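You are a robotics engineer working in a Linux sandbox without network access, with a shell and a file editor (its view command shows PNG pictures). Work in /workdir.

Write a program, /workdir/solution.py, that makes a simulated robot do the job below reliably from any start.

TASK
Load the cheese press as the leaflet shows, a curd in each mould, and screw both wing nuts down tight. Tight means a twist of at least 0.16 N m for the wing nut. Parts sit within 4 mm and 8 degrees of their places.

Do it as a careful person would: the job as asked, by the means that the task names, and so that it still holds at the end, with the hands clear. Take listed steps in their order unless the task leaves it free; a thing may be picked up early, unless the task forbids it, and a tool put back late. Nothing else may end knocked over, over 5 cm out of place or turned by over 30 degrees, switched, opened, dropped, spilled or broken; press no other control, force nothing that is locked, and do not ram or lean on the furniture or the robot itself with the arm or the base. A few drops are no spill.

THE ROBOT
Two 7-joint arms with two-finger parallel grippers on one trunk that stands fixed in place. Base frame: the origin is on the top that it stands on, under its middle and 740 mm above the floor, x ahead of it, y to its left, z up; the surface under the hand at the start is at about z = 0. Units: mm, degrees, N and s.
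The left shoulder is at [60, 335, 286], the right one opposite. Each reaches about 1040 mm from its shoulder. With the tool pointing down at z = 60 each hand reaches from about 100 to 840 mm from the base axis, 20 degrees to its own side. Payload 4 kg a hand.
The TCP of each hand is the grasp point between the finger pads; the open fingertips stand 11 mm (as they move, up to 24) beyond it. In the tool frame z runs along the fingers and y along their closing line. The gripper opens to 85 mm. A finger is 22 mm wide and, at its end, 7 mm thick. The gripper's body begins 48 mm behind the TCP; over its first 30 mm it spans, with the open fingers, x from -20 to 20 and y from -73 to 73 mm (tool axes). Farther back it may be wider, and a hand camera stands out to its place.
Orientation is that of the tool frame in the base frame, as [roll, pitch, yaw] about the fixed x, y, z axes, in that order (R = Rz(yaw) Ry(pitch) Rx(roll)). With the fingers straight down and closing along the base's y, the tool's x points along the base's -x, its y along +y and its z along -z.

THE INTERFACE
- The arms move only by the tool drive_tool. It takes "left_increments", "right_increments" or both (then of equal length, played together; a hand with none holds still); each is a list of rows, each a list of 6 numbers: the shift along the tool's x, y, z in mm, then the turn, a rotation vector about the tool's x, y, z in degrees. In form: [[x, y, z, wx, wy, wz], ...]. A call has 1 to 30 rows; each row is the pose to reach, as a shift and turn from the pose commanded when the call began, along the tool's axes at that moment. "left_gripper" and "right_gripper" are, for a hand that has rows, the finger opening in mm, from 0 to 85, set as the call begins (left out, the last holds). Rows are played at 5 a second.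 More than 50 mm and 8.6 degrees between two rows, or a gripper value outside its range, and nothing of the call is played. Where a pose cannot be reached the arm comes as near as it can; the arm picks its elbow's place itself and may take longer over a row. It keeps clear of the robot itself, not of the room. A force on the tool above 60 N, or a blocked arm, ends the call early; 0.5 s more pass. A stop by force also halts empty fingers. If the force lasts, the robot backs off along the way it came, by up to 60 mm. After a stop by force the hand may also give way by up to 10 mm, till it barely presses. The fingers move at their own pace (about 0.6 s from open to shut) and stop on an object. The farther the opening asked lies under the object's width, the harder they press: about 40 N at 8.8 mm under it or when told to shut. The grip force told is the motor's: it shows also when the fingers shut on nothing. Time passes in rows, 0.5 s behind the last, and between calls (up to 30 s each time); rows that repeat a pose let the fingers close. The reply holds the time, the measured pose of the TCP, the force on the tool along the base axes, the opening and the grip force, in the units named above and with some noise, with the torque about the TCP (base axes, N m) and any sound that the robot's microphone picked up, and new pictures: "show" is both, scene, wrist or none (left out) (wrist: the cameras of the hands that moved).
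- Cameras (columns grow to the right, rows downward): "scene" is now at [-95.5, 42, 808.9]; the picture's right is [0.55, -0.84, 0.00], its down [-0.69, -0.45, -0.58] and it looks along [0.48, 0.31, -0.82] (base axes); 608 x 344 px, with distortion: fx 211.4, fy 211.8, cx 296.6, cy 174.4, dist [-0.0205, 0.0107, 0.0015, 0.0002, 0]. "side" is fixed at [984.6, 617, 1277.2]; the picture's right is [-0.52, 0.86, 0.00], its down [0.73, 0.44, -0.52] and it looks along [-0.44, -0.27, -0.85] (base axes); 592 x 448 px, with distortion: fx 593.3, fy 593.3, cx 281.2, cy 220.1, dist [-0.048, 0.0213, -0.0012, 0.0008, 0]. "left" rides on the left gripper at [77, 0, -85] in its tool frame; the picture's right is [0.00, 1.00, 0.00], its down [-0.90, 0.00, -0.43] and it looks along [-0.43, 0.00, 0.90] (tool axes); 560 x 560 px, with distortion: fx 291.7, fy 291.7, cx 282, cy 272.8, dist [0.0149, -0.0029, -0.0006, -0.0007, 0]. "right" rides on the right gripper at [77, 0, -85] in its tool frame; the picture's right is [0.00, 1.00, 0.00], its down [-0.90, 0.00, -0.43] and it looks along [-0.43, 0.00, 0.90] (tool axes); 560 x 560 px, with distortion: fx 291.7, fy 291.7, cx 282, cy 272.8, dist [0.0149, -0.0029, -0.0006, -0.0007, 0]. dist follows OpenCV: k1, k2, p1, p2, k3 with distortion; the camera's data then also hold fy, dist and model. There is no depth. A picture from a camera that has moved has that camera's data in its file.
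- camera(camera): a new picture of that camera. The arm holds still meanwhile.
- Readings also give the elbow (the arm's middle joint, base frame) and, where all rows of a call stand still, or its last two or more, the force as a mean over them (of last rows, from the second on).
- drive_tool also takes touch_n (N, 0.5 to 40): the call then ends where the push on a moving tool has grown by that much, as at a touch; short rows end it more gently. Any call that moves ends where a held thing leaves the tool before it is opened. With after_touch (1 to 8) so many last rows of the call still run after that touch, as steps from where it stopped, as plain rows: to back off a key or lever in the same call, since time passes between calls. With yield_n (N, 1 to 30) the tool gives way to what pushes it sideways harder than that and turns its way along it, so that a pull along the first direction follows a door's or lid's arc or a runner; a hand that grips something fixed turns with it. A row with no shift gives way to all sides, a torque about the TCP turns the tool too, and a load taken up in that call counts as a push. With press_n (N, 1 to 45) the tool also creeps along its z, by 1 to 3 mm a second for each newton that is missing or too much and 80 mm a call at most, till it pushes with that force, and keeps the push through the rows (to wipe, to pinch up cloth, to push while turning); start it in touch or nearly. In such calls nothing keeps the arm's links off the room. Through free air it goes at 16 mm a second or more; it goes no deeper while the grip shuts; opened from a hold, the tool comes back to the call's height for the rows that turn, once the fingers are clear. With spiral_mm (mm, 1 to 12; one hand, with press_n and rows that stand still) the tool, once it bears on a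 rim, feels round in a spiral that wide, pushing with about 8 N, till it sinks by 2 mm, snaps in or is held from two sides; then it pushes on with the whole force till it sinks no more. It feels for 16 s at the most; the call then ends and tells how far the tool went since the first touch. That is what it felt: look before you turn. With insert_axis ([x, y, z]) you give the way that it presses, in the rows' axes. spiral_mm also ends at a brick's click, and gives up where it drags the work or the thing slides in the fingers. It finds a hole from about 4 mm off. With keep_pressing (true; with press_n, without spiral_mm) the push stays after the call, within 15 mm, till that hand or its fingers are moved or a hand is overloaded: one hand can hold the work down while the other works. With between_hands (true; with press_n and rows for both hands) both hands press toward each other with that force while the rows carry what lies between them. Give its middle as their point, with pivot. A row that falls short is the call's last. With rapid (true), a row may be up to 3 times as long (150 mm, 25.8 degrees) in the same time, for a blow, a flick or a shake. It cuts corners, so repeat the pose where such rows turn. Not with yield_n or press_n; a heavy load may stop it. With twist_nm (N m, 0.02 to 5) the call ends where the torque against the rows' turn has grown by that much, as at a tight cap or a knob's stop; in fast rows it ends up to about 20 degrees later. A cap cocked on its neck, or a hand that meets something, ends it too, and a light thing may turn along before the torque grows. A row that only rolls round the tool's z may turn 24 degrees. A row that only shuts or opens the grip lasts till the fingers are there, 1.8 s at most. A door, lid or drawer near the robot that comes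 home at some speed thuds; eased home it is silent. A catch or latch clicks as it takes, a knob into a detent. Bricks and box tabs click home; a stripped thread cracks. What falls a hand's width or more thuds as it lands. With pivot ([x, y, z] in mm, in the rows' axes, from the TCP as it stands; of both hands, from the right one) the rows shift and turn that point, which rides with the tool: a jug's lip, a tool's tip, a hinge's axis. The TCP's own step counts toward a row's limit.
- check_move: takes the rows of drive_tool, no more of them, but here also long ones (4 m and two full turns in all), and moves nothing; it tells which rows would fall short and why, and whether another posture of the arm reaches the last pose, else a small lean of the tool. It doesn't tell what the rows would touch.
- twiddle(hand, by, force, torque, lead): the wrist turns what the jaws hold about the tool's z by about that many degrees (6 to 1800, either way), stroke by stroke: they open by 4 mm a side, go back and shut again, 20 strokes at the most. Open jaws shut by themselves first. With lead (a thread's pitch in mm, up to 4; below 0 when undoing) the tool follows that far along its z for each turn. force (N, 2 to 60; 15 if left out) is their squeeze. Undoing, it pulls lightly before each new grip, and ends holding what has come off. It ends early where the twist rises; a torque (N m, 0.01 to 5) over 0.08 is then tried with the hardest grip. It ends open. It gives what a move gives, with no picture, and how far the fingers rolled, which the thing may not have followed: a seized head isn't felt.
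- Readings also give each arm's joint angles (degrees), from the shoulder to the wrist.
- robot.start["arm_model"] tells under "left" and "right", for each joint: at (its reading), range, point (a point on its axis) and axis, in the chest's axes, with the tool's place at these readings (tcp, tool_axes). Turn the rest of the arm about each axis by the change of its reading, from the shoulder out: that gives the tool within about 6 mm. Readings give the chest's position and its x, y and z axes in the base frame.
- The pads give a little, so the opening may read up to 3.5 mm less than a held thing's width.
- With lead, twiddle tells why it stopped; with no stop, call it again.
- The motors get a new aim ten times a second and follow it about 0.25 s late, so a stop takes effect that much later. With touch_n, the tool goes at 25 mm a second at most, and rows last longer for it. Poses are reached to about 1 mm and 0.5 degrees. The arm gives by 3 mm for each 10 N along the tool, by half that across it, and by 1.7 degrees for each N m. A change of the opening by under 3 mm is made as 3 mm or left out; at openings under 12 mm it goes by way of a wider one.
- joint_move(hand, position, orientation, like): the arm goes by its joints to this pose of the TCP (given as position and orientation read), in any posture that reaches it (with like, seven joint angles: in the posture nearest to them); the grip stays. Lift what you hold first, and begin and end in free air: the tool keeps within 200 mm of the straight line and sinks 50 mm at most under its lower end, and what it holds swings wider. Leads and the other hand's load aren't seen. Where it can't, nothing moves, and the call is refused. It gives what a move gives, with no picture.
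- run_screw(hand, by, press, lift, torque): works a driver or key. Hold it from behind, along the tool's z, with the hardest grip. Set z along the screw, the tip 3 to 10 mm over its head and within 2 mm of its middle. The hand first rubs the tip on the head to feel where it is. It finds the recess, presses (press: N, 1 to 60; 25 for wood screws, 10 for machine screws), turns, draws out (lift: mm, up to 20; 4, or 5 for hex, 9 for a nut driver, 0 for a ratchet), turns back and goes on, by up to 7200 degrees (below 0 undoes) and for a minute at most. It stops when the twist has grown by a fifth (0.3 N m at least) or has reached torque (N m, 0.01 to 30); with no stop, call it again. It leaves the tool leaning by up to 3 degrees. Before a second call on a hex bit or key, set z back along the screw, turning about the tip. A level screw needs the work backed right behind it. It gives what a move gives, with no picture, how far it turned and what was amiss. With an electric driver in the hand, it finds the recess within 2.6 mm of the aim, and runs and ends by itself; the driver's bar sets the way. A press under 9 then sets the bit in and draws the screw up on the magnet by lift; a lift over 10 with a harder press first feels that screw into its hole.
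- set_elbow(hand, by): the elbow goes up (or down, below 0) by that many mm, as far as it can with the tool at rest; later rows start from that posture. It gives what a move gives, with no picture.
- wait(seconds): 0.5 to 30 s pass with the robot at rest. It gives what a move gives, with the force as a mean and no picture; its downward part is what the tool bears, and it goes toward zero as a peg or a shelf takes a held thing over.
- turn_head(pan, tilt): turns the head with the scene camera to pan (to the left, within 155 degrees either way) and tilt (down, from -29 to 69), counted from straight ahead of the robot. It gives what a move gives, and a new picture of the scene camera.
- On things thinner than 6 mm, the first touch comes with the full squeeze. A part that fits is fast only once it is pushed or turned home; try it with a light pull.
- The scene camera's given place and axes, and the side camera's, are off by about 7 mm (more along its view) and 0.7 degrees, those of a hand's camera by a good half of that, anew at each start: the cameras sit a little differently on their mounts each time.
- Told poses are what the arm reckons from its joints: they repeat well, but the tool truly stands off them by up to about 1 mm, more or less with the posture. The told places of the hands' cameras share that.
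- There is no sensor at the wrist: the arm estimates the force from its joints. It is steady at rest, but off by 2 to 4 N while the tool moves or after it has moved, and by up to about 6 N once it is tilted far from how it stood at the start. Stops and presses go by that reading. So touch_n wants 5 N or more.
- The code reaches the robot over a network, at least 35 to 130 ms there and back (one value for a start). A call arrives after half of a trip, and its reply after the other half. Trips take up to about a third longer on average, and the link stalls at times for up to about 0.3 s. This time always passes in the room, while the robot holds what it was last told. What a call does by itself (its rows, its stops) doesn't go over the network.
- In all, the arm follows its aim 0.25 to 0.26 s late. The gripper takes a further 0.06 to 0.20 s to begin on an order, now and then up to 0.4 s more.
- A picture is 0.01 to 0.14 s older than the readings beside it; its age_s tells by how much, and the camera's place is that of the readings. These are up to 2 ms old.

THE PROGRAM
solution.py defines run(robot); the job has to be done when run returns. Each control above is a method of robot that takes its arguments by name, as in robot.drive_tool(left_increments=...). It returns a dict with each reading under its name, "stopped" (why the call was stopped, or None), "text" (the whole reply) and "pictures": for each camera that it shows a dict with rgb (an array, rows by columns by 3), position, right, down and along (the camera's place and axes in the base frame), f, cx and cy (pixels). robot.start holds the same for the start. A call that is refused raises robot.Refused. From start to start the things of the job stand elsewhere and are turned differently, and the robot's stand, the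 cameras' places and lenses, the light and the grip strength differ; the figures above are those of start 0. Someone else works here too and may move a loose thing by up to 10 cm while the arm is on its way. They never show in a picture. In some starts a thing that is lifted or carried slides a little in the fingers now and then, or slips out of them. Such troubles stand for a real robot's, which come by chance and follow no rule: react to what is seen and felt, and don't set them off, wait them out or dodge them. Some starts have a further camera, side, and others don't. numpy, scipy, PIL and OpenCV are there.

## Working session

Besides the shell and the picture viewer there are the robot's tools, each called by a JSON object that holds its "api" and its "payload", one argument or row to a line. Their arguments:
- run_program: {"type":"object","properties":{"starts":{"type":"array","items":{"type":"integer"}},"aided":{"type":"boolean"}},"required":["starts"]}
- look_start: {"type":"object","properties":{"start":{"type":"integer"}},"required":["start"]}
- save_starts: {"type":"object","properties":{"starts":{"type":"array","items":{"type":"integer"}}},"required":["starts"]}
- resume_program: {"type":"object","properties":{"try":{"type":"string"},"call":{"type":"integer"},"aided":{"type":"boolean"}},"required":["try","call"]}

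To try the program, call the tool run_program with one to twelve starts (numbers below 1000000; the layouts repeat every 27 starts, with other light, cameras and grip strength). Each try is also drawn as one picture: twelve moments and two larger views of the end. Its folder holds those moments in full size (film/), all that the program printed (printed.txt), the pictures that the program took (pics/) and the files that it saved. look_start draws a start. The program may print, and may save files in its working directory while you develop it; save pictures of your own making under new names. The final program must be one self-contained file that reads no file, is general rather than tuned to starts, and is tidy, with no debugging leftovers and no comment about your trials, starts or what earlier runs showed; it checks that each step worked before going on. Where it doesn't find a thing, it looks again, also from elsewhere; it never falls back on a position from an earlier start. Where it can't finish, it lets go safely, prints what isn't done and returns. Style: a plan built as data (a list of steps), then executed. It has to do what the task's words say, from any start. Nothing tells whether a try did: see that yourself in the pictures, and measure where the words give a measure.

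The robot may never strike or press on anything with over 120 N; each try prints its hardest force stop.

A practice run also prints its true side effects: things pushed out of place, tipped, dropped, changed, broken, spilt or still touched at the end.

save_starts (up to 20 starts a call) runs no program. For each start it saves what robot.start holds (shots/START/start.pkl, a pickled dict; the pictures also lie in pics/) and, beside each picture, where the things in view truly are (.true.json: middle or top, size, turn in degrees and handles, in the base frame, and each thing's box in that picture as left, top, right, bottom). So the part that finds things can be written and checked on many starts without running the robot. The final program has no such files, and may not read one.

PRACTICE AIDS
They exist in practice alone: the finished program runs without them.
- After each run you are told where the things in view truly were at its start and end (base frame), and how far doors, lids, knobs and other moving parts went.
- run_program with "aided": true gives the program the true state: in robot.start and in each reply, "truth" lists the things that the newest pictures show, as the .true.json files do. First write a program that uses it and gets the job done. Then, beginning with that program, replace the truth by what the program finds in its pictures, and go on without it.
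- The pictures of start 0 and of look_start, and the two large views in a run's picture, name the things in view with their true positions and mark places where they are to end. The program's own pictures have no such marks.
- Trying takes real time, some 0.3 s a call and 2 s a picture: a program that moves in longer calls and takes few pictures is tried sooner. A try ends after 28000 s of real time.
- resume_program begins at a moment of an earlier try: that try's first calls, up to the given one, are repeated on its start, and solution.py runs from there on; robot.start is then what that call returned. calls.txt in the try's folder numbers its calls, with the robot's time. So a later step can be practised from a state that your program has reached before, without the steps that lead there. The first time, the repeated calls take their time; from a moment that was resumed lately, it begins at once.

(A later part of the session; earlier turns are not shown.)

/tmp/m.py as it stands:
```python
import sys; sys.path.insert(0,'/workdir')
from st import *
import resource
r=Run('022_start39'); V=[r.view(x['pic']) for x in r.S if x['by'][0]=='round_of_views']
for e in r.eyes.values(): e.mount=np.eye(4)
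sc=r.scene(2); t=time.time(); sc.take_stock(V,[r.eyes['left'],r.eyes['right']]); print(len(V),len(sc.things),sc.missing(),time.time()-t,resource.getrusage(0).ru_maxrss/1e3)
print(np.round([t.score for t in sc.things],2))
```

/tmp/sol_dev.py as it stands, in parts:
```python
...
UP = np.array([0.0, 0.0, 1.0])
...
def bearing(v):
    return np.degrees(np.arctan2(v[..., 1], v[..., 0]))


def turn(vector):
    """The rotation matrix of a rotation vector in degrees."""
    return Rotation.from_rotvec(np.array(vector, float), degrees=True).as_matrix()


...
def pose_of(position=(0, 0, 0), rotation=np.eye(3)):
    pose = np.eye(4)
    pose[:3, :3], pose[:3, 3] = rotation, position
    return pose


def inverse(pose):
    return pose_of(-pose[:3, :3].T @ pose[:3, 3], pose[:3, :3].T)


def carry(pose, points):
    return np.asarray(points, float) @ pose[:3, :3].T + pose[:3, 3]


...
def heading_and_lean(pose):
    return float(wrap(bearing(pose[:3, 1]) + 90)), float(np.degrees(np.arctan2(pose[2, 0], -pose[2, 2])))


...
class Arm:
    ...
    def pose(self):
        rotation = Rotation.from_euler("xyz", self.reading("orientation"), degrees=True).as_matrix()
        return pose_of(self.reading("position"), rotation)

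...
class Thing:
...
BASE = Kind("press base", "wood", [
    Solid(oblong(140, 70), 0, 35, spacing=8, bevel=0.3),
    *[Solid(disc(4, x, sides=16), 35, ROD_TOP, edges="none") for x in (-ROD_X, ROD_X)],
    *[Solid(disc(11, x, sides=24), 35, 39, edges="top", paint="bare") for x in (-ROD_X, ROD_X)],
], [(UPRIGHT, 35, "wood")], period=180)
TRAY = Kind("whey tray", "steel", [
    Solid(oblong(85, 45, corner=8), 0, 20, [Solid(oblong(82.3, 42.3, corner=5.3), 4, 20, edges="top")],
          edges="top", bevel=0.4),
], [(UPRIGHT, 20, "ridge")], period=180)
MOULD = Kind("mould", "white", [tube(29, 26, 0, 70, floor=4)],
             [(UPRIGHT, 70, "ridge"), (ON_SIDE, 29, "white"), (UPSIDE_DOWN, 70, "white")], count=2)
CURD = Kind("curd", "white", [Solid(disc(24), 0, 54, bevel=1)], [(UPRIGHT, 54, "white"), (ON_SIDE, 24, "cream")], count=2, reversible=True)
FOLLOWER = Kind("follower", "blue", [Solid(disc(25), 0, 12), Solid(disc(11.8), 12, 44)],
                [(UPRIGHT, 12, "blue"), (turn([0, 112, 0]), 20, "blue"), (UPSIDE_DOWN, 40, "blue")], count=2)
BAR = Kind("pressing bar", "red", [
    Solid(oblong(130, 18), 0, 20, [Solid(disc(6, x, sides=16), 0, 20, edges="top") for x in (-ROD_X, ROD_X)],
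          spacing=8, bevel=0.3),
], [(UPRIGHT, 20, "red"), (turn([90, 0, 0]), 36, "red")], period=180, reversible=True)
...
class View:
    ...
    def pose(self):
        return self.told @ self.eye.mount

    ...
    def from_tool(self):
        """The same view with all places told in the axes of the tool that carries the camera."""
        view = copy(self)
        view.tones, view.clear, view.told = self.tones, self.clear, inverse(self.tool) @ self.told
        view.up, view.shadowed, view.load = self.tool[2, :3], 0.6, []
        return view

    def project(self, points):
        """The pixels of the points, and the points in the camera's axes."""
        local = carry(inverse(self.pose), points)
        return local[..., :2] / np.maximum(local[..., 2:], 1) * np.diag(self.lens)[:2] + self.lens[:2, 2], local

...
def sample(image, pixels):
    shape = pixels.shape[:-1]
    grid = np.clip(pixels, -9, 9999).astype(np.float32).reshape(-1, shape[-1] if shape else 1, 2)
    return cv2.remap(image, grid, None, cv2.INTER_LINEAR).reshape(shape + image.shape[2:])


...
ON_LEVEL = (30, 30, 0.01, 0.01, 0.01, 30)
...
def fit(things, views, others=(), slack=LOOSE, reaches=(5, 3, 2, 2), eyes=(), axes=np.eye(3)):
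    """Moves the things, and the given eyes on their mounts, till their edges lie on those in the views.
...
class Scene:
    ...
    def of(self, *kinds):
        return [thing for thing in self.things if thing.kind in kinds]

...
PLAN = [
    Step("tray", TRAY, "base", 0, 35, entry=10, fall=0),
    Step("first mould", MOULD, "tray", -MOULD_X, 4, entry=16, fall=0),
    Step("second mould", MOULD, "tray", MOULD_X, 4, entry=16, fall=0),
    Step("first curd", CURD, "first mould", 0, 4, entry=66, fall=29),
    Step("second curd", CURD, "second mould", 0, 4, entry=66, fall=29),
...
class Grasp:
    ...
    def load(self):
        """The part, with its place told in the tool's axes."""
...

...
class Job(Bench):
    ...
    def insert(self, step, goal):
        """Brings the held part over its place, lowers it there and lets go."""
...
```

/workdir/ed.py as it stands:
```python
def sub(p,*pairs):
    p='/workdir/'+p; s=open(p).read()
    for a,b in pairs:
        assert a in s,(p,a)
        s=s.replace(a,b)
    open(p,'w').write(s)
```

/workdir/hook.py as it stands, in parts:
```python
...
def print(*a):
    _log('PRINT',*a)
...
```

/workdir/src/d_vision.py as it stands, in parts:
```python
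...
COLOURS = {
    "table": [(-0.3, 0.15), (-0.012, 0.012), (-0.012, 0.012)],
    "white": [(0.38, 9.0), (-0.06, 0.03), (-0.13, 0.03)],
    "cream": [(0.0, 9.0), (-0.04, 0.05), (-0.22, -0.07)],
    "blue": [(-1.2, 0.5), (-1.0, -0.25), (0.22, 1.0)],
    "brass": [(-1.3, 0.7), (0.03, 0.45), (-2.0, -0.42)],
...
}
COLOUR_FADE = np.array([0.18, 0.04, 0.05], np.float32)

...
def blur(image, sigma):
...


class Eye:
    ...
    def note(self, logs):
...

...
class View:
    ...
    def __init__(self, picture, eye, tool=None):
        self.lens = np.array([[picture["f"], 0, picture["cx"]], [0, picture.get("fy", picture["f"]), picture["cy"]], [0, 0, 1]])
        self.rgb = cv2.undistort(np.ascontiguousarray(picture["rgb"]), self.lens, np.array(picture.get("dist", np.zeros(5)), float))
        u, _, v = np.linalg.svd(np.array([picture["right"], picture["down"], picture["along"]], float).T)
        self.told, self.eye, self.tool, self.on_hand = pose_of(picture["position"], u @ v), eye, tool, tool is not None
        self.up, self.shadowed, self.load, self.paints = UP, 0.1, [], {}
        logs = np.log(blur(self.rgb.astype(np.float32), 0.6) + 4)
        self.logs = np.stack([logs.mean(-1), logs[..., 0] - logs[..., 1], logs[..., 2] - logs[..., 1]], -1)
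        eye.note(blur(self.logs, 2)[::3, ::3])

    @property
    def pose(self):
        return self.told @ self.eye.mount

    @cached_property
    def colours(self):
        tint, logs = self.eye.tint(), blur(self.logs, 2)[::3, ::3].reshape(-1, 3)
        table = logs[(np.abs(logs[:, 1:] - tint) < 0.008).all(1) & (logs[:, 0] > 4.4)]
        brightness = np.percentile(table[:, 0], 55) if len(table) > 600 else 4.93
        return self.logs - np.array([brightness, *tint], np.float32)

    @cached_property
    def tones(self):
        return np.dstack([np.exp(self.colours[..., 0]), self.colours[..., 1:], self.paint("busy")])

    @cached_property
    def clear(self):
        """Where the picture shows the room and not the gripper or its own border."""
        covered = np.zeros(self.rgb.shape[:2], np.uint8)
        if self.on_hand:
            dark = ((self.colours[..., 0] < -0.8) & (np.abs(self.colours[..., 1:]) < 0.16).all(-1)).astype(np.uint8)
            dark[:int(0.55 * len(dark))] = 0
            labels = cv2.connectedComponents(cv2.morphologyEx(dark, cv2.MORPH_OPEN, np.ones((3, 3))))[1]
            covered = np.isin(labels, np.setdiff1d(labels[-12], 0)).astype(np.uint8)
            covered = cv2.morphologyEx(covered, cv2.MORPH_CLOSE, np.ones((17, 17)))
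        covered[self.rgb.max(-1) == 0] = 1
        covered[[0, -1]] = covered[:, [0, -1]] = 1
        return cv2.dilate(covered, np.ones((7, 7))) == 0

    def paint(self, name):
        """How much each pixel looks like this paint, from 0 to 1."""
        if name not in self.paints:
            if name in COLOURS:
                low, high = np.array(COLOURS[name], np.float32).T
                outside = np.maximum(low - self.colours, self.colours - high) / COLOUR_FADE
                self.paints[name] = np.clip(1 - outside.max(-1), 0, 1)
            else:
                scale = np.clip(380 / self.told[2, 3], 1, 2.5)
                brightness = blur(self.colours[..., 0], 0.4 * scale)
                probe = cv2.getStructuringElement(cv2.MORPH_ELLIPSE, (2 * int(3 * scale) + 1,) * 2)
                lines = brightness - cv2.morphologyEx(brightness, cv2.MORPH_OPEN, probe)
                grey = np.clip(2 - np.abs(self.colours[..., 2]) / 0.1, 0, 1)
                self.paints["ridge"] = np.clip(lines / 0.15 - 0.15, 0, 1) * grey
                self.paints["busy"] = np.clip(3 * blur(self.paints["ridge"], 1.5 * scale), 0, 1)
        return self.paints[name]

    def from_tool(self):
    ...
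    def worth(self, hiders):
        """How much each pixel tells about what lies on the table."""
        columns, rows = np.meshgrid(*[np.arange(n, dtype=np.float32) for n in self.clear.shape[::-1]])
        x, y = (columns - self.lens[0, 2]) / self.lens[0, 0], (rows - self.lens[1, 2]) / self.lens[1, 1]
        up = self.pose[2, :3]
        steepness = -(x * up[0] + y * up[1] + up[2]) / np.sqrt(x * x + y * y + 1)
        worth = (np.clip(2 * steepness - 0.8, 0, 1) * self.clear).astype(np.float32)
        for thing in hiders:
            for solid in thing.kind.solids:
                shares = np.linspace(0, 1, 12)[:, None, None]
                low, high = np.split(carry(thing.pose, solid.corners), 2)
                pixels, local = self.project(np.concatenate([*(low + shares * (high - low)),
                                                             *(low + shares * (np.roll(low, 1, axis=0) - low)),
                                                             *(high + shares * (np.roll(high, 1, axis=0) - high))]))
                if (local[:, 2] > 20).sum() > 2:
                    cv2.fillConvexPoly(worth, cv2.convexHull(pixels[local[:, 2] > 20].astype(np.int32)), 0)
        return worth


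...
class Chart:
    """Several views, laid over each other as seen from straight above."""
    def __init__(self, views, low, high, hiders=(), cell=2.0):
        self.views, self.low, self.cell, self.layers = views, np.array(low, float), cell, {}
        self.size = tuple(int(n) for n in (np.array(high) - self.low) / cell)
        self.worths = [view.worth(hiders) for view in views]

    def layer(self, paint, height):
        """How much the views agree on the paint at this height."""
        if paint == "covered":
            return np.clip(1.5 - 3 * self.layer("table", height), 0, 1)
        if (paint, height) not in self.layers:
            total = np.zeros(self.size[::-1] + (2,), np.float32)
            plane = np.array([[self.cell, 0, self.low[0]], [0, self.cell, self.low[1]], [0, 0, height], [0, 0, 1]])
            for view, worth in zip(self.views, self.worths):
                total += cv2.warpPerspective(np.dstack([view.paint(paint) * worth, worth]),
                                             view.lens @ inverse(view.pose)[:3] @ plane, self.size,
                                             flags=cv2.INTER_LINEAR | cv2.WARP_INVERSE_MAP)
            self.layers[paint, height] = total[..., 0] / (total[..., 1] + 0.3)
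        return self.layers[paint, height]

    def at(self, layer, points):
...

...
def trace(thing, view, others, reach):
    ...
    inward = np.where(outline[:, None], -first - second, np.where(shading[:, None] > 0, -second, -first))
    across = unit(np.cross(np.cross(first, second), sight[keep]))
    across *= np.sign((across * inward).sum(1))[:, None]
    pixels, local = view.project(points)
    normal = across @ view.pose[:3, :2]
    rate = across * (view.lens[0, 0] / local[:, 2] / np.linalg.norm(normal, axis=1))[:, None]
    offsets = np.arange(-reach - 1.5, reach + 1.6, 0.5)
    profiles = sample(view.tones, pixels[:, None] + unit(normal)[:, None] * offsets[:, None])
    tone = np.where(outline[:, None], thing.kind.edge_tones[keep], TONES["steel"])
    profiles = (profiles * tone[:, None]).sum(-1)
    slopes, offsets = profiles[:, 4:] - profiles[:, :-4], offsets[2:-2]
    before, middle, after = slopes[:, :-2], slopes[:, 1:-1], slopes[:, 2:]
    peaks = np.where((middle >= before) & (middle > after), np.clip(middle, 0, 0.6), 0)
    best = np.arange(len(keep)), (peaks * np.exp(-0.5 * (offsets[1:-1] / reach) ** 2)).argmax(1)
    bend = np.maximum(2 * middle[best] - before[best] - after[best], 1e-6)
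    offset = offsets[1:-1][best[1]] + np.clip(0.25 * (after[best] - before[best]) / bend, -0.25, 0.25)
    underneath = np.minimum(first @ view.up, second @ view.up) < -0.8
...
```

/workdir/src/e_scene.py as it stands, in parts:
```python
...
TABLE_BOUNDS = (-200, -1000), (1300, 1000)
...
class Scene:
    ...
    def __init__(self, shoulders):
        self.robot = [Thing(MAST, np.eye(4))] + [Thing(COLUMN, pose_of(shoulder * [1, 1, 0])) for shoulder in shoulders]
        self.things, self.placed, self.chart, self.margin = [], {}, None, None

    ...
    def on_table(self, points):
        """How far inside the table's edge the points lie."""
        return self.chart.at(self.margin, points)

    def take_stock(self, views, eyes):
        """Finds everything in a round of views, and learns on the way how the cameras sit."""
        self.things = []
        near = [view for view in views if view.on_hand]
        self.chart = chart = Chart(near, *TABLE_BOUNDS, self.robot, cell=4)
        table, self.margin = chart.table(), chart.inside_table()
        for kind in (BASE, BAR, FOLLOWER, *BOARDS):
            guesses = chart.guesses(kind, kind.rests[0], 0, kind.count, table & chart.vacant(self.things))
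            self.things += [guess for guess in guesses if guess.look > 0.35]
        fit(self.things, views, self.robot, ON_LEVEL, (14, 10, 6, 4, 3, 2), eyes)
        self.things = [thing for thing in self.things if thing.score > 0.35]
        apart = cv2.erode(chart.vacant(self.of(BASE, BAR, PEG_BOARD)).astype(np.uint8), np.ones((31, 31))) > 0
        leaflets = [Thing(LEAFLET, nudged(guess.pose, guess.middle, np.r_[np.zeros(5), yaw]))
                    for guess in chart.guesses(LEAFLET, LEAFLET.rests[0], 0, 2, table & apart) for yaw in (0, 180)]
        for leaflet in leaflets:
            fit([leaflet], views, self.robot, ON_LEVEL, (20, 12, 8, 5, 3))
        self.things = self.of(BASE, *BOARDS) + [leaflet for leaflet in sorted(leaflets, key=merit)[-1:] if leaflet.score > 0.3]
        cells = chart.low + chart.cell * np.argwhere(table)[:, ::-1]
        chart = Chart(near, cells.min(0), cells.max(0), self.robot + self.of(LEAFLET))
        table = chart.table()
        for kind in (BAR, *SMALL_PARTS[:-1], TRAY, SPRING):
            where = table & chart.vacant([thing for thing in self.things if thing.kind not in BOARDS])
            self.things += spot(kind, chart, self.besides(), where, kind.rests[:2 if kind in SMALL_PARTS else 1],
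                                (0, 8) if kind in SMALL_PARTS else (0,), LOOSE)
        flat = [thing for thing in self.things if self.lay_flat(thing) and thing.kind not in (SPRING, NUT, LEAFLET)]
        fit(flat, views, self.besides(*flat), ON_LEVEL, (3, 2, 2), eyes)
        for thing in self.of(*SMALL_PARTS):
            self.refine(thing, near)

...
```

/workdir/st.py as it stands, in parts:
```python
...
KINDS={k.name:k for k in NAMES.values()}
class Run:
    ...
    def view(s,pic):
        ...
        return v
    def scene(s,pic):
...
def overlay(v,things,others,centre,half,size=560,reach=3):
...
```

View /workdir/v/a.png

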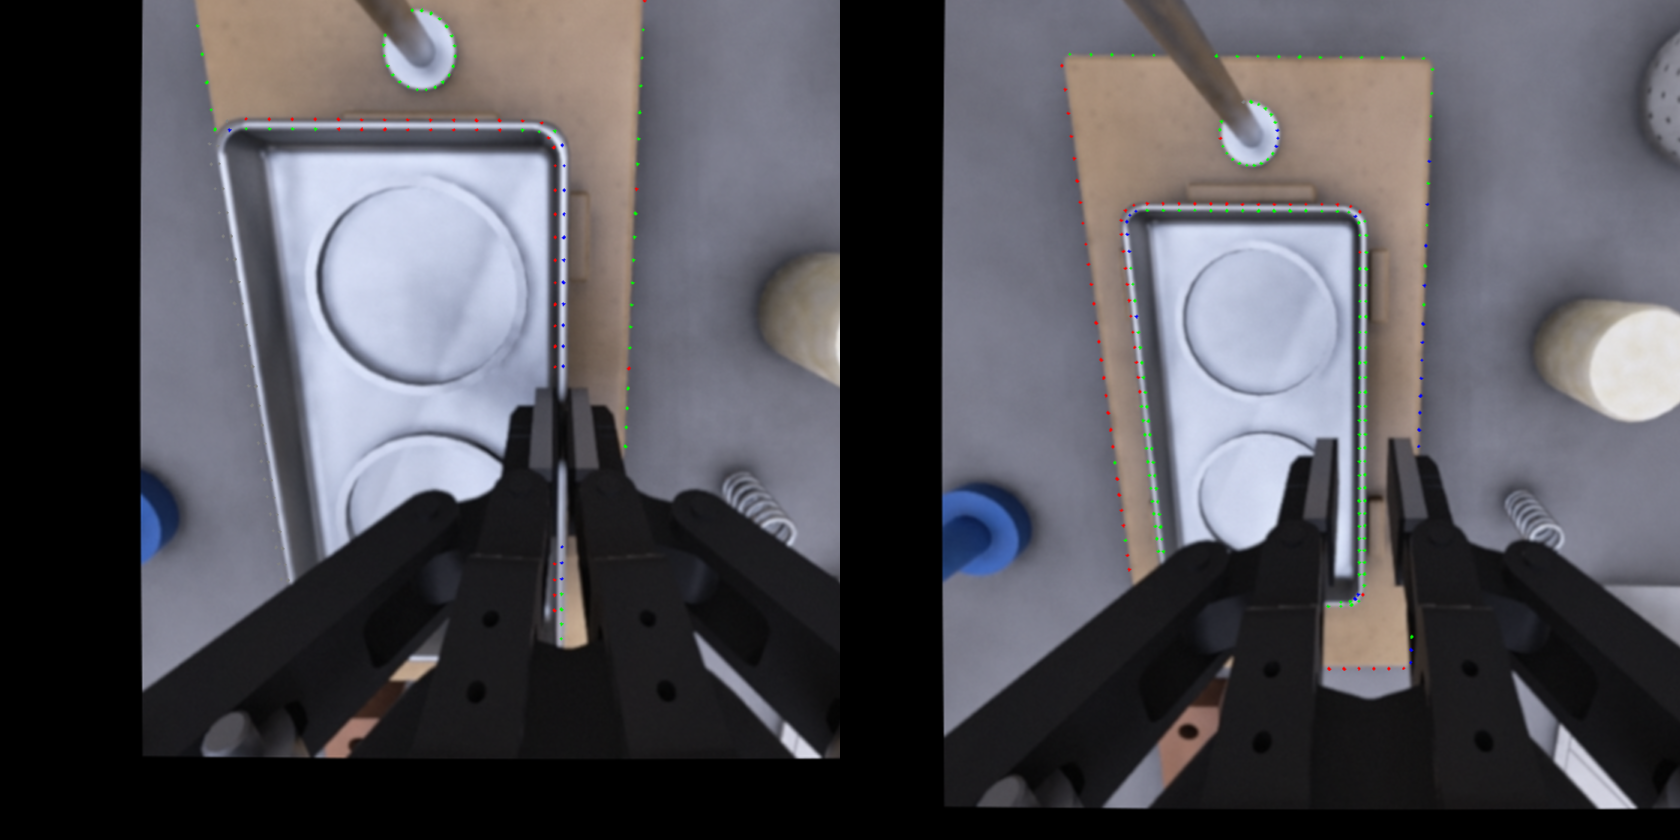

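```bash
cd /workdir && cat > ins.py <<'E'
from st import *
for run in sys.argv[2:]:
    S_=pickle.load(open(f'runs/{run}/states.pkl','rb')); T=pickle.load(open(f'runs/{run}/trail.pkl','rb')); steps={s.name:s for s in PLAN}
    for x,y in zip(S_,S_[1:]):
        if x['by'][:2]!=['check_hold','insert'] or sys.argv[1] not in x['step']: continue
        st=steps[x['step']]; under=[p for k,p,n in y['things'] if n==st.onto][0]; s=x['side']
        P=lambda t:pose_of(t[s+'_position'],Rotation.from_euler('xyz',t[s+'_orientation'],degrees=True).as_matrix())
        h=heading_and_lean(x['tool'])[0]; yaw=bearing(under[:3,0]); yaw=yaw+180*round((h-yaw)/180) if st.kind in(TRAY,BAR) else h
        seat=pose_of(carry(under,[st.x,0,st.z]),turn(yaw*UP)); out=''
        c=[i for i in range(x['call'],y['call']) if 'touch_n' in T[i]['args']]
        for i in ([c[0]-1]+c if c else []):
            rel=inverse(seat)@P(T[i])@(y['held'] or x['held'])[1]
            out+=' | %5.1f %5.1f %5.1f y%4.1f'%(*rel[:3,3],(bearing(rel[:3,0])+90)%180-90 if st.kind in(TRAY,BAR) else 0)
        if out: print(run[-2:],x['pic'],out)
E
python ins.py tray 022_start40 022_start39
```

```text
40 47  |   0.2  -0.1  17.1 y 0.0 |   0.4  -0.5   7.4 y 0.0 |   0.6  -0.3   7.4 y 0.0
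40 48  |  -0.2   0.2  17.0 y 0.0 |  -0.0  -0.8   7.4 y 0.1 |   0.1  -0.7   7.5 y 0.1
40 49  |   1.6   0.5  16.6 y 0.1 |   1.6  -0.3   7.2 y 0.2 |   1.4  -0.4   7.1 y 0.2
40 50  |  -1.0  -0.1  16.9 y 0.1 |  -1.9  -0.5   7.5 y 0.1 |  -1.9  -0.6   7.5 y 0.1
40 51  |   0.4   1.8  16.8 y 0.1 |  -0.7   0.8   3.7 y 0.2 |  -0.6   0.6   3.7 y 0.1
40 52  |   0.3  -1.1  16.8 y 0.0 |  -0.4  -2.1   7.2 y 0.0 |  -0.5  -2.1   7.4 y-0.0
40 53  |   3.0  -0.0  16.9 y-0.0 |   2.8   0.2   6.8 y 0.0 |   2.9   0.1   6.2 y 0.1
40 54  |  -2.7   0.2  16.8 y 0.0 |  -3.0  -0.7   6.7 y 0.0 |  -3.2  -1.0   6.7 y 0.0
40 60  |  -0.2   0.2  17.9 y-0.1 |  -0.2  -0.5   7.3 y 0.0 |  -0.2  -0.4   7.3 y 0.0
40 61  |  -0.0   0.2  16.9 y-0.1 |  -0.2   0.2   7.4 y-0.1 |  -0.3  -0.1   7.3 y-0.1
40 62  |   1.4   0.4  17.3 y-0.0 |   1.7  -0.1   7.1 y-0.0 |   1.8  -0.1   7.2 y-0.0
40 63  |  -0.8  -0.1  17.4 y 0.0 |  -0.8  -1.1   7.0 y-0.0 |  -0.8  -1.3   6.9 y-0.0
40 64  |  -0.1   1.0  16.9 y 0.0 |   0.1   1.5   3.5 y-0.1 |   0.0   1.1   3.4 y-0.0
40 65  |  -0.0  -1.0  17.3 y-0.1 |  -0.4  -0.9   7.2 y 0.1 |  -0.5  -1.2   7.0 y 0.1
40 66  |   2.7   0.2  16.7 y 0.0 |   2.2   0.2   3.5 y 0.0 |   2.1   0.2   3.5 y 0.0
40 67  |  -2.6   0.1  17.3 y-0.1 |  -2.6  -0.5   6.6 y-0.0 |  -2.7  -0.9   6.6 y-0.0
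40 73  |  -0.7  -0.5  16.5 y 0.0 |  -0.9  -0.9   6.3 y 0.0 |  -1.1  -1.3   6.4 y-0.0
40 74  |  -0.0  -0.5  17.1 y 0.0 |  -0.6   0.2   6.4 y 0.0 |  -0.6  -0.2   4.9 y-0.0
40 75  |   1.4  -0.1  17.5 y-0.1 |   0.9  -0.0   4.3 y-0.1 |   0.8  -0.1   4.2 y-0.1
40 76  |  -0.9   0.8  17.1 y-0.1 |  -0.8   0.3   6.2 y-0.1 |  -1.1  -0.1   6.4 y-0.1
40 77  |  -0.3   1.1  17.5 y 0.0 |  -0.1   1.1   0.2 y 0.1
39 23  |  -0.2  -0.4  16.7 y 0.0 |   0.2   0.1   6.1 y 0.1 |   0.2   0.2   6.1 y 0.0
39 24  |   0.7  -0.8  17.1 y 0.0 |   0.1  -0.2   5.8 y 0.0 |  -0.0  -0.1   5.9 y 0.0
39 25  |   1.9   0.2  17.2 y-0.1 |   1.8  -0.2   9.1 y-0.1 |   1.7  -0.1   9.3 y-0.2
39 26  |  -1.1   0.0  17.0 y-0.0 |  -0.6   0.4   5.9 y-0.1 |  -0.5   0.6   5.8 y-0.1
39 27  |   0.3   2.3  16.5 y-0.1 |  -0.2   1.8  12.7 y-0.1 |  -0.2   2.0  12.6 y-0.1
39 28  |  -0.1  -1.1  17.0 y-0.1 |   0.2  -0.5   5.6 y-0.1 |   0.2  -0.5   5.7 y-0.1
39 29  |   2.9   0.6  16.5 y-0.1 |   3.3   0.2   9.0 y-0.2 |   3.2   0.5   9.1 y-0.2
39 30  |  -2.0   0.1  17.3 y 0.2 |  -5.2  -0.1   8.8 y-0.2 |  -5.0   0.5   8.8 y-0.1
39 36  |   0.7   0.1  17.3 y 0.1 |   0.3  -0.4   6.9 y 0.1 |   0.1  -0.8   5.4 y 0.1
39 37  |   0.1   0.2  17.0 y 0.1 |  -0.2   0.1   1.5 y 0.2
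```

```bash
cd /workdir && cat >> st.py <<'E'
def ortho(v,pose,z,xr,yr,s=6):
    X,Y=np.meshgrid(np.arange(xr[0],xr[1],1/s),np.arange(yr[1],yr[0],-1/s))
    im=sample(v.rgb,v.project(carry(pose,np.stack([X,Y,X*0+z],-1)))[0])[...,::-1].copy()
    for x in range(xr[0],xr[1],5):
        cv2.line(im,(int((x-xr[0])*s),0),(int((x-xr[0])*s),6),(0,255,255))
        if x%10==0: cv2.putText(im,str(x),(int((x-xr[0])*s)-8,18),0,.4,(0,255,255))
    for y in range(yr[0],yr[1],5):
        cv2.line(im,(0,int((yr[1]-y)*s)),(6,int((yr[1]-y)*s)),(0,255,255))
        if y%10==0: cv2.putText(im,str(y),(8,int((yr[1]-y)*s)+4),0,.4,(0,255,255))
    return im
E
cat > /tmp/v.py <<'E'
import sys; sys.path.insert(0,'/workdir')
from st import *
rows=[]
for run in ('022_start40','022_start39'):
    r=Run(run); ims=[]
    p2=[x['pic'] for x in r.S if x['by'][0]=='verify'][0]
    v=r.view(p2); sc=r.scene(p2+1); t=sc.of(TRAY)[0]; b=sc.of(BASE)[0]; b0=b.pose; fit([b],[v],[t],ON_LEVEL)
    P=b.pose if (v.tool[:3,0]@b.pose[:3,0])>0 else b.pose@pose_of(rotation=turn(180*UP))
    print((inverse(P)@t.pose)[:3,3],(inverse(P)@b0)[:3,3],(inverse(P)@v.pose)[:3,3])
    im=ortho(v,P,43,(20,130),(-70,70),7)
    rows.append(np.clip((im.astype(float)-60)*2,0,255).astype(np.uint8))
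cv2.imwrite('v/a.png',np.hstack(rows))
E
python /tmp/v.py
```

```text
[-0.26  0.46 35.  ] [-0.    0.61  0.  ] [ 57.96 -39.82 223.22]
[-0.36 -0.03 35.  ] [-0.25  0.73  0.  ] [ 51.51 -41.83 210.14]
```

View /workdir/v/a.png

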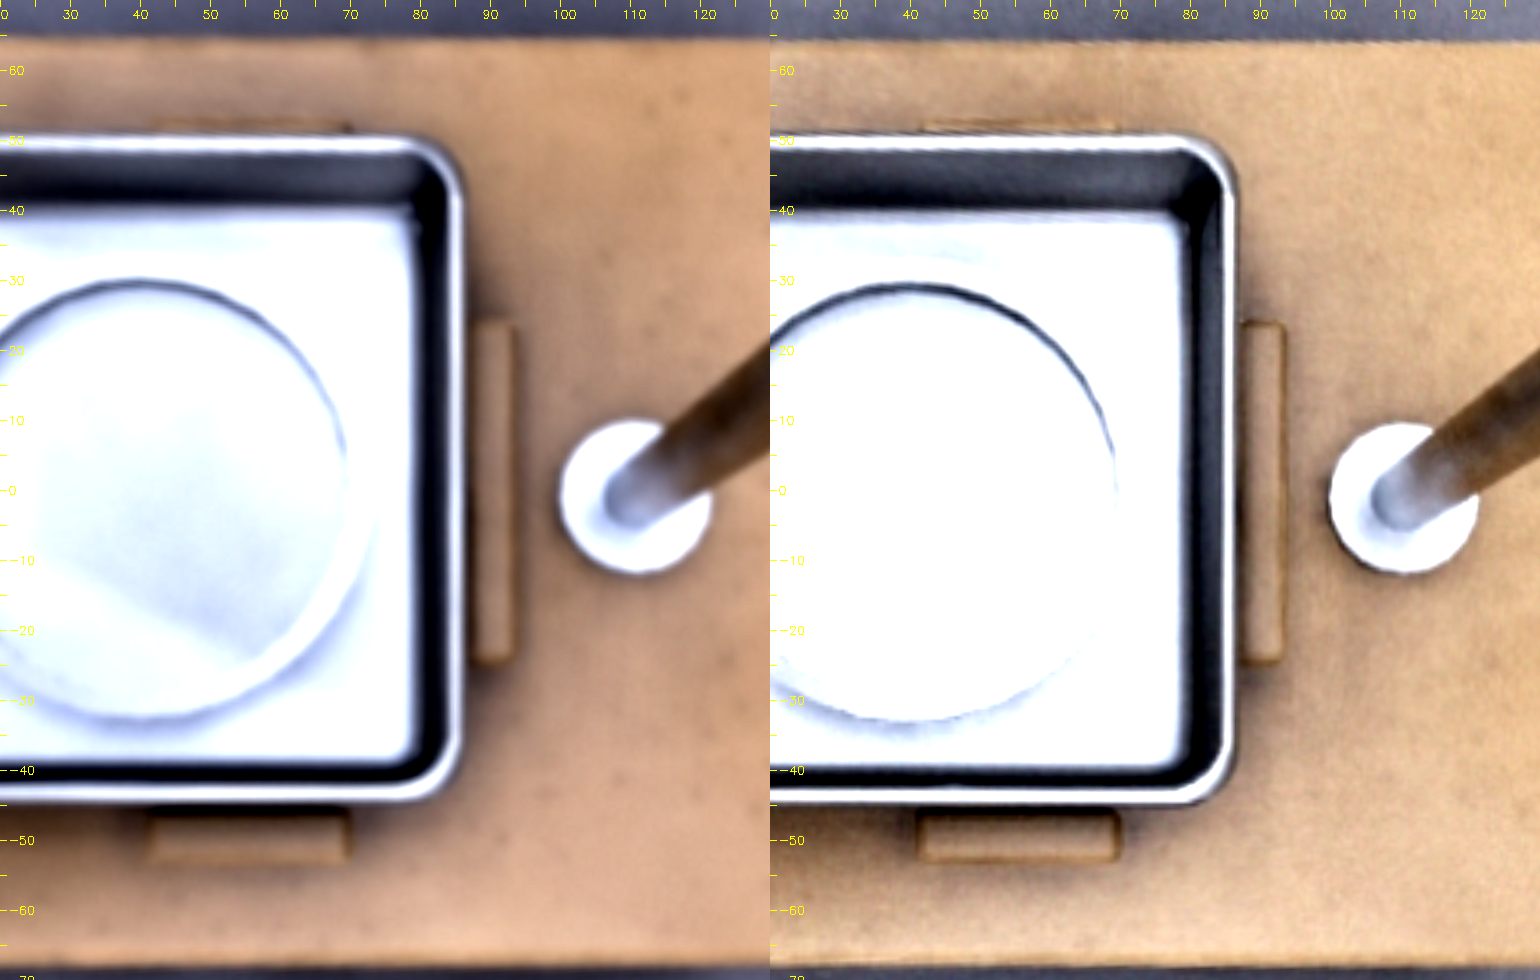

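```bash
cd /workdir
cat > /tmp/e.py <<'E'
import sys; sys.path.insert(0,'/workdir')
from ed import sub
sub('src/d_vision.py',
('''        self.rgb = cv2.undistort(''','''        rgb = cv2.undistort('''),
('''        logs = np.log(blur(self.rgb.astype(np.float32), 0.6) + 4)
        self.logs = np.stack([logs.mean(-1), logs[..., 0] - logs[..., 1], logs[..., 2] - logs[..., 1]], -1)
        eye.note(blur(self.logs, 2)[::3, ::3])
''','''        self.rgb = rgb
        eye.note(blur(self.logs(), 2)[::3, ::3])

    def logs(self):
        logs = np.log(blur(self.rgb.astype(np.float32), 0.6) + 4)
        return np.stack([logs.mean(-1), logs[..., 0] - logs[..., 1], logs[..., 2] - logs[..., 1]], -1)
'''),
('''        rgb = cv2.undistort(''','''        self.rgb = cv2.undistort('''),
('''        self.rgb = rgb
''',''),
('''    @cached_property
    def colours(self):
        tint, logs = self.eye.tint(), blur(self.logs, 2)[::3, ::3].reshape(-1, 3)
        table = logs[(np.abs(logs[:, 1:] - tint) < 0.008).all(1) & (logs[:, 0] > 4.4)]
        brightness = np.percentile(table[:, 0], 55) if len(table) > 600 else 4.93
        return self.logs - np.array([brightness, *tint], np.float32)

    @cached_property
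    def tones(self):
        return np.dstack([np.exp(self.colours[..., 0]), self.colours[..., 1:], self.paint("busy")])
''','''    @cached_property
    def tones(self):
        """Log brightness, redness and blueness against the table's, and fine texture."""
        tint, colours = self.eye.tint(), self.logs()
        logs = blur(colours, 2)[::3, ::3].reshape(-1, 3)
        table = logs[(np.abs(logs[:, 1:] - tint) < 0.008).all(1) & (logs[:, 0] > 4.4)]
        colours -= np.array([np.percentile(table[:, 0], 55) if len(table) > 600 else 4.93, *tint], np.float32)
        return np.dstack([colours, np.clip(3 * blur(self.ridges(colours), 1.5 * self.zoom), 0, 1)])

    def ridges(self, colours):
        """How much each pixel lies on a thin, bright, grey line."""
        brightness = blur(colours[..., 0], 0.4 * self.zoom)
        probe = cv2.getStructuringElement(cv2.MORPH_ELLIPSE, (2 * int(3 * self.zoom) + 1,) * 2)
        lines = brightness - cv2.morphologyEx(brightness, cv2.MORPH_OPEN, probe)
        return np.clip(lines / 0.15 - 0.15, 0, 1) * np.clip(2 - np.abs(colours[..., 2]) / 0.1, 0, 1)
'''),
('''        self.up, self.shadowed, self.load, self.paints = UP, 0.1, [], {}
''','''        self.up, self.shadowed, self.load, self.zoom = UP, 0.1, [], float(np.clip(380 / self.told[2, 3], 1, 2.5))
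'''),
('''((self.colours[..., 0] < -0.8) & (np.abs(self.colours[..., 1:]) < 0.16).all(-1))''','''((self.tones[..., 0] < -0.8) & (np.abs(self.tones[..., 1:3]) < 0.16).all(-1))'''),
('''        if name not in self.paints:
            if name in COLOURS:
                low, high = np.array(COLOURS[name], np.float32).T
                outside = np.maximum(low - self.colours, self.colours - high) / COLOUR_FADE
                self.paints[name] = np.clip(1 - outside.max(-1), 0, 1)
            else:
                scale = np.clip(380 / self.told[2, 3], 1, 2.5)
                brightness = blur(self.colours[..., 0], 0.4 * scale)
                probe = cv2.getStructuringElement(cv2.MORPH_ELLIPSE, (2 * int(3 * scale) + 1,) * 2)
                lines = brightness - cv2.morphologyEx(brightness, cv2.MORPH_OPEN, probe)
                grey = np.clip(2 - np.abs(self.colours[..., 2]) / 0.1, 0, 1)
                self.paints["ridge"] = np.clip(lines / 0.15 - 0.15, 0, 1) * grey
                self.paints["busy"] = np.clip(3 * blur(self.paints["ridge"], 1.5 * scale), 0, 1)
        return self.paints[name]
''','''        if name not in COLOURS:
            return self.ridges(self.tones) if name == "ridge" else self.tones[..., 3]
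        outside = [np.maximum(low - tone, tone - high) / fade
                   for tone, (low, high), fade in zip(cv2.split(self.tones), COLOURS[name], COLOUR_FADE)]
        return np.clip(1 - np.max(outside, axis=0), 0, 1)
'''),
('''COLOUR_FADE = np.array([0.18, 0.04, 0.05], np.float32)''','''COLOUR_FADE = (0.18, 0.04, 0.05)'''),
('''        """How much each pixel tells about what lies on the table."""''','''        """How much each pixel tells about what lies on the table, from 0 to 255."""'''),
('''(np.clip(2 * steepness - 0.8, 0, 1) * self.clear).astype(np.float32)''','''(255 * np.clip(2 * steepness - 0.8, 0, 1) * self.clear).astype(np.uint8)'''),
('''        self.worths = [view.worth(hiders) for view in views]
''','''        self.worths, self.painted = [view.worth(hiders) for view in views], {}
'''),
('''            for view, worth in zip(self.views, self.worths):
                total += cv2.warpPerspective(np.dstack([view.paint(paint) * worth, worth]),
                                             view.lens @ inverse(view.pose)[:3] @ plane, self.size,
                                             flags=cv2.INTER_LINEAR | cv2.WARP_INVERSE_MAP)
            self.layers[paint, height] = total[..., 0] / (total[..., 1] + 0.3)
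''','''            if paint not in self.painted:
                self.painted = {paint: [np.dstack([(view.paint(paint) * worth + 0.5).astype(np.uint8), worth])
                                        for view, worth in zip(self.views, self.worths)]}
            for view, image in zip(self.views, self.painted[paint]):
                total += cv2.warpPerspective(image, view.lens @ inverse(view.pose)[:3] @ plane, self.size,
                                             flags=cv2.INTER_LINEAR | cv2.WARP_INVERSE_MAP)
            self.layers[paint, height] = total[..., 0] / (total[..., 1] + 75)
'''),
('''    tone = np.where(outline[:, None]''','''    profiles[..., 0] = np.exp(profiles[..., 0])
    tone = np.where(outline[:, None]'''))
sub('src/e_scene.py',
('''self.things, self.placed, self.chart, self.margin = [], {}, None, None''','''self.things, self.placed, self.grid, self.margin = [], {}, Chart([], *TABLE_BOUNDS, cell=4), None'''),
('''self.chart.at(self.margin, points)''','''self.grid.at(self.margin, points)'''),
('''        self.chart = chart = Chart(near, *TABLE_BOUNDS, self.robot, cell=4)''','''        chart = Chart(near, *TABLE_BOUNDS, self.robot, self.grid.cell)'''))
E
python /tmp/e.py; python /tmp/m.py; grep -h survey runs/022*/log.txt | cut -c1-60
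```

```text
17 18 [] 17.025474309921265 277.704
[0.93 0.93 0.98 0.65 0.85 0.83 0.84 0.91 0.86 0.97 0.96 0.88 0.86 0.95 0.96 0.82 0.85 0.77]
[43 p18 81s] survey 18 [] [array([-1.7,  3.4,  7.2]), array(
[45 p19 80s] survey 18 [] [array([ 4. ,  2. , -8.5]), array(
[95 p42 235s] survey 18 [] [array([-2.4, -0.9, -6.3]), array
[41 p17 74s] survey 18 [] [array([-0.3,  4.6, -2.2]), array(
[54 p24 94s] survey 18 [] [array([ 1.9, -1.9,  2.1]), array(
[40 p17 70s] survey 18 [] [array([-0.5, -4.6,  4.1]), array(
```

```bash
cd /workdir && cat > /tmp/v.py <<'E'
import sys; sys.path.insert(0,'/workdir')
from st import *
r=Run('022_start39'); ims=[]; seen=set()
for x,y in zip(r.S,r.S[1:]):
    if x['by'][:2]==['check_hold','insert'] and x['held'][0] not in seen:
        seen.add(x['held'][0]); v=r.view(y['pic']); c=v.from_tool(); l=Thing(KINDS[x['held'][0]],x['held'][1])
        ims.append(overlay(c,[l],[],np.array([0,0,20.]) if l.kind not in(TRAY,BAR) else np.array([40,0,10.]),{TRAY:250,BAR:280,MOULD:110,CURD:100,FOLLOWER:100}.get(l.kind,70),size=420))
cv2.imwrite('v/a.png',np.vstack([np.hstack(ims[:4]),np.hstack(ims[4:])]))
E
python /tmp/v.py
```

```text
(no output)
```

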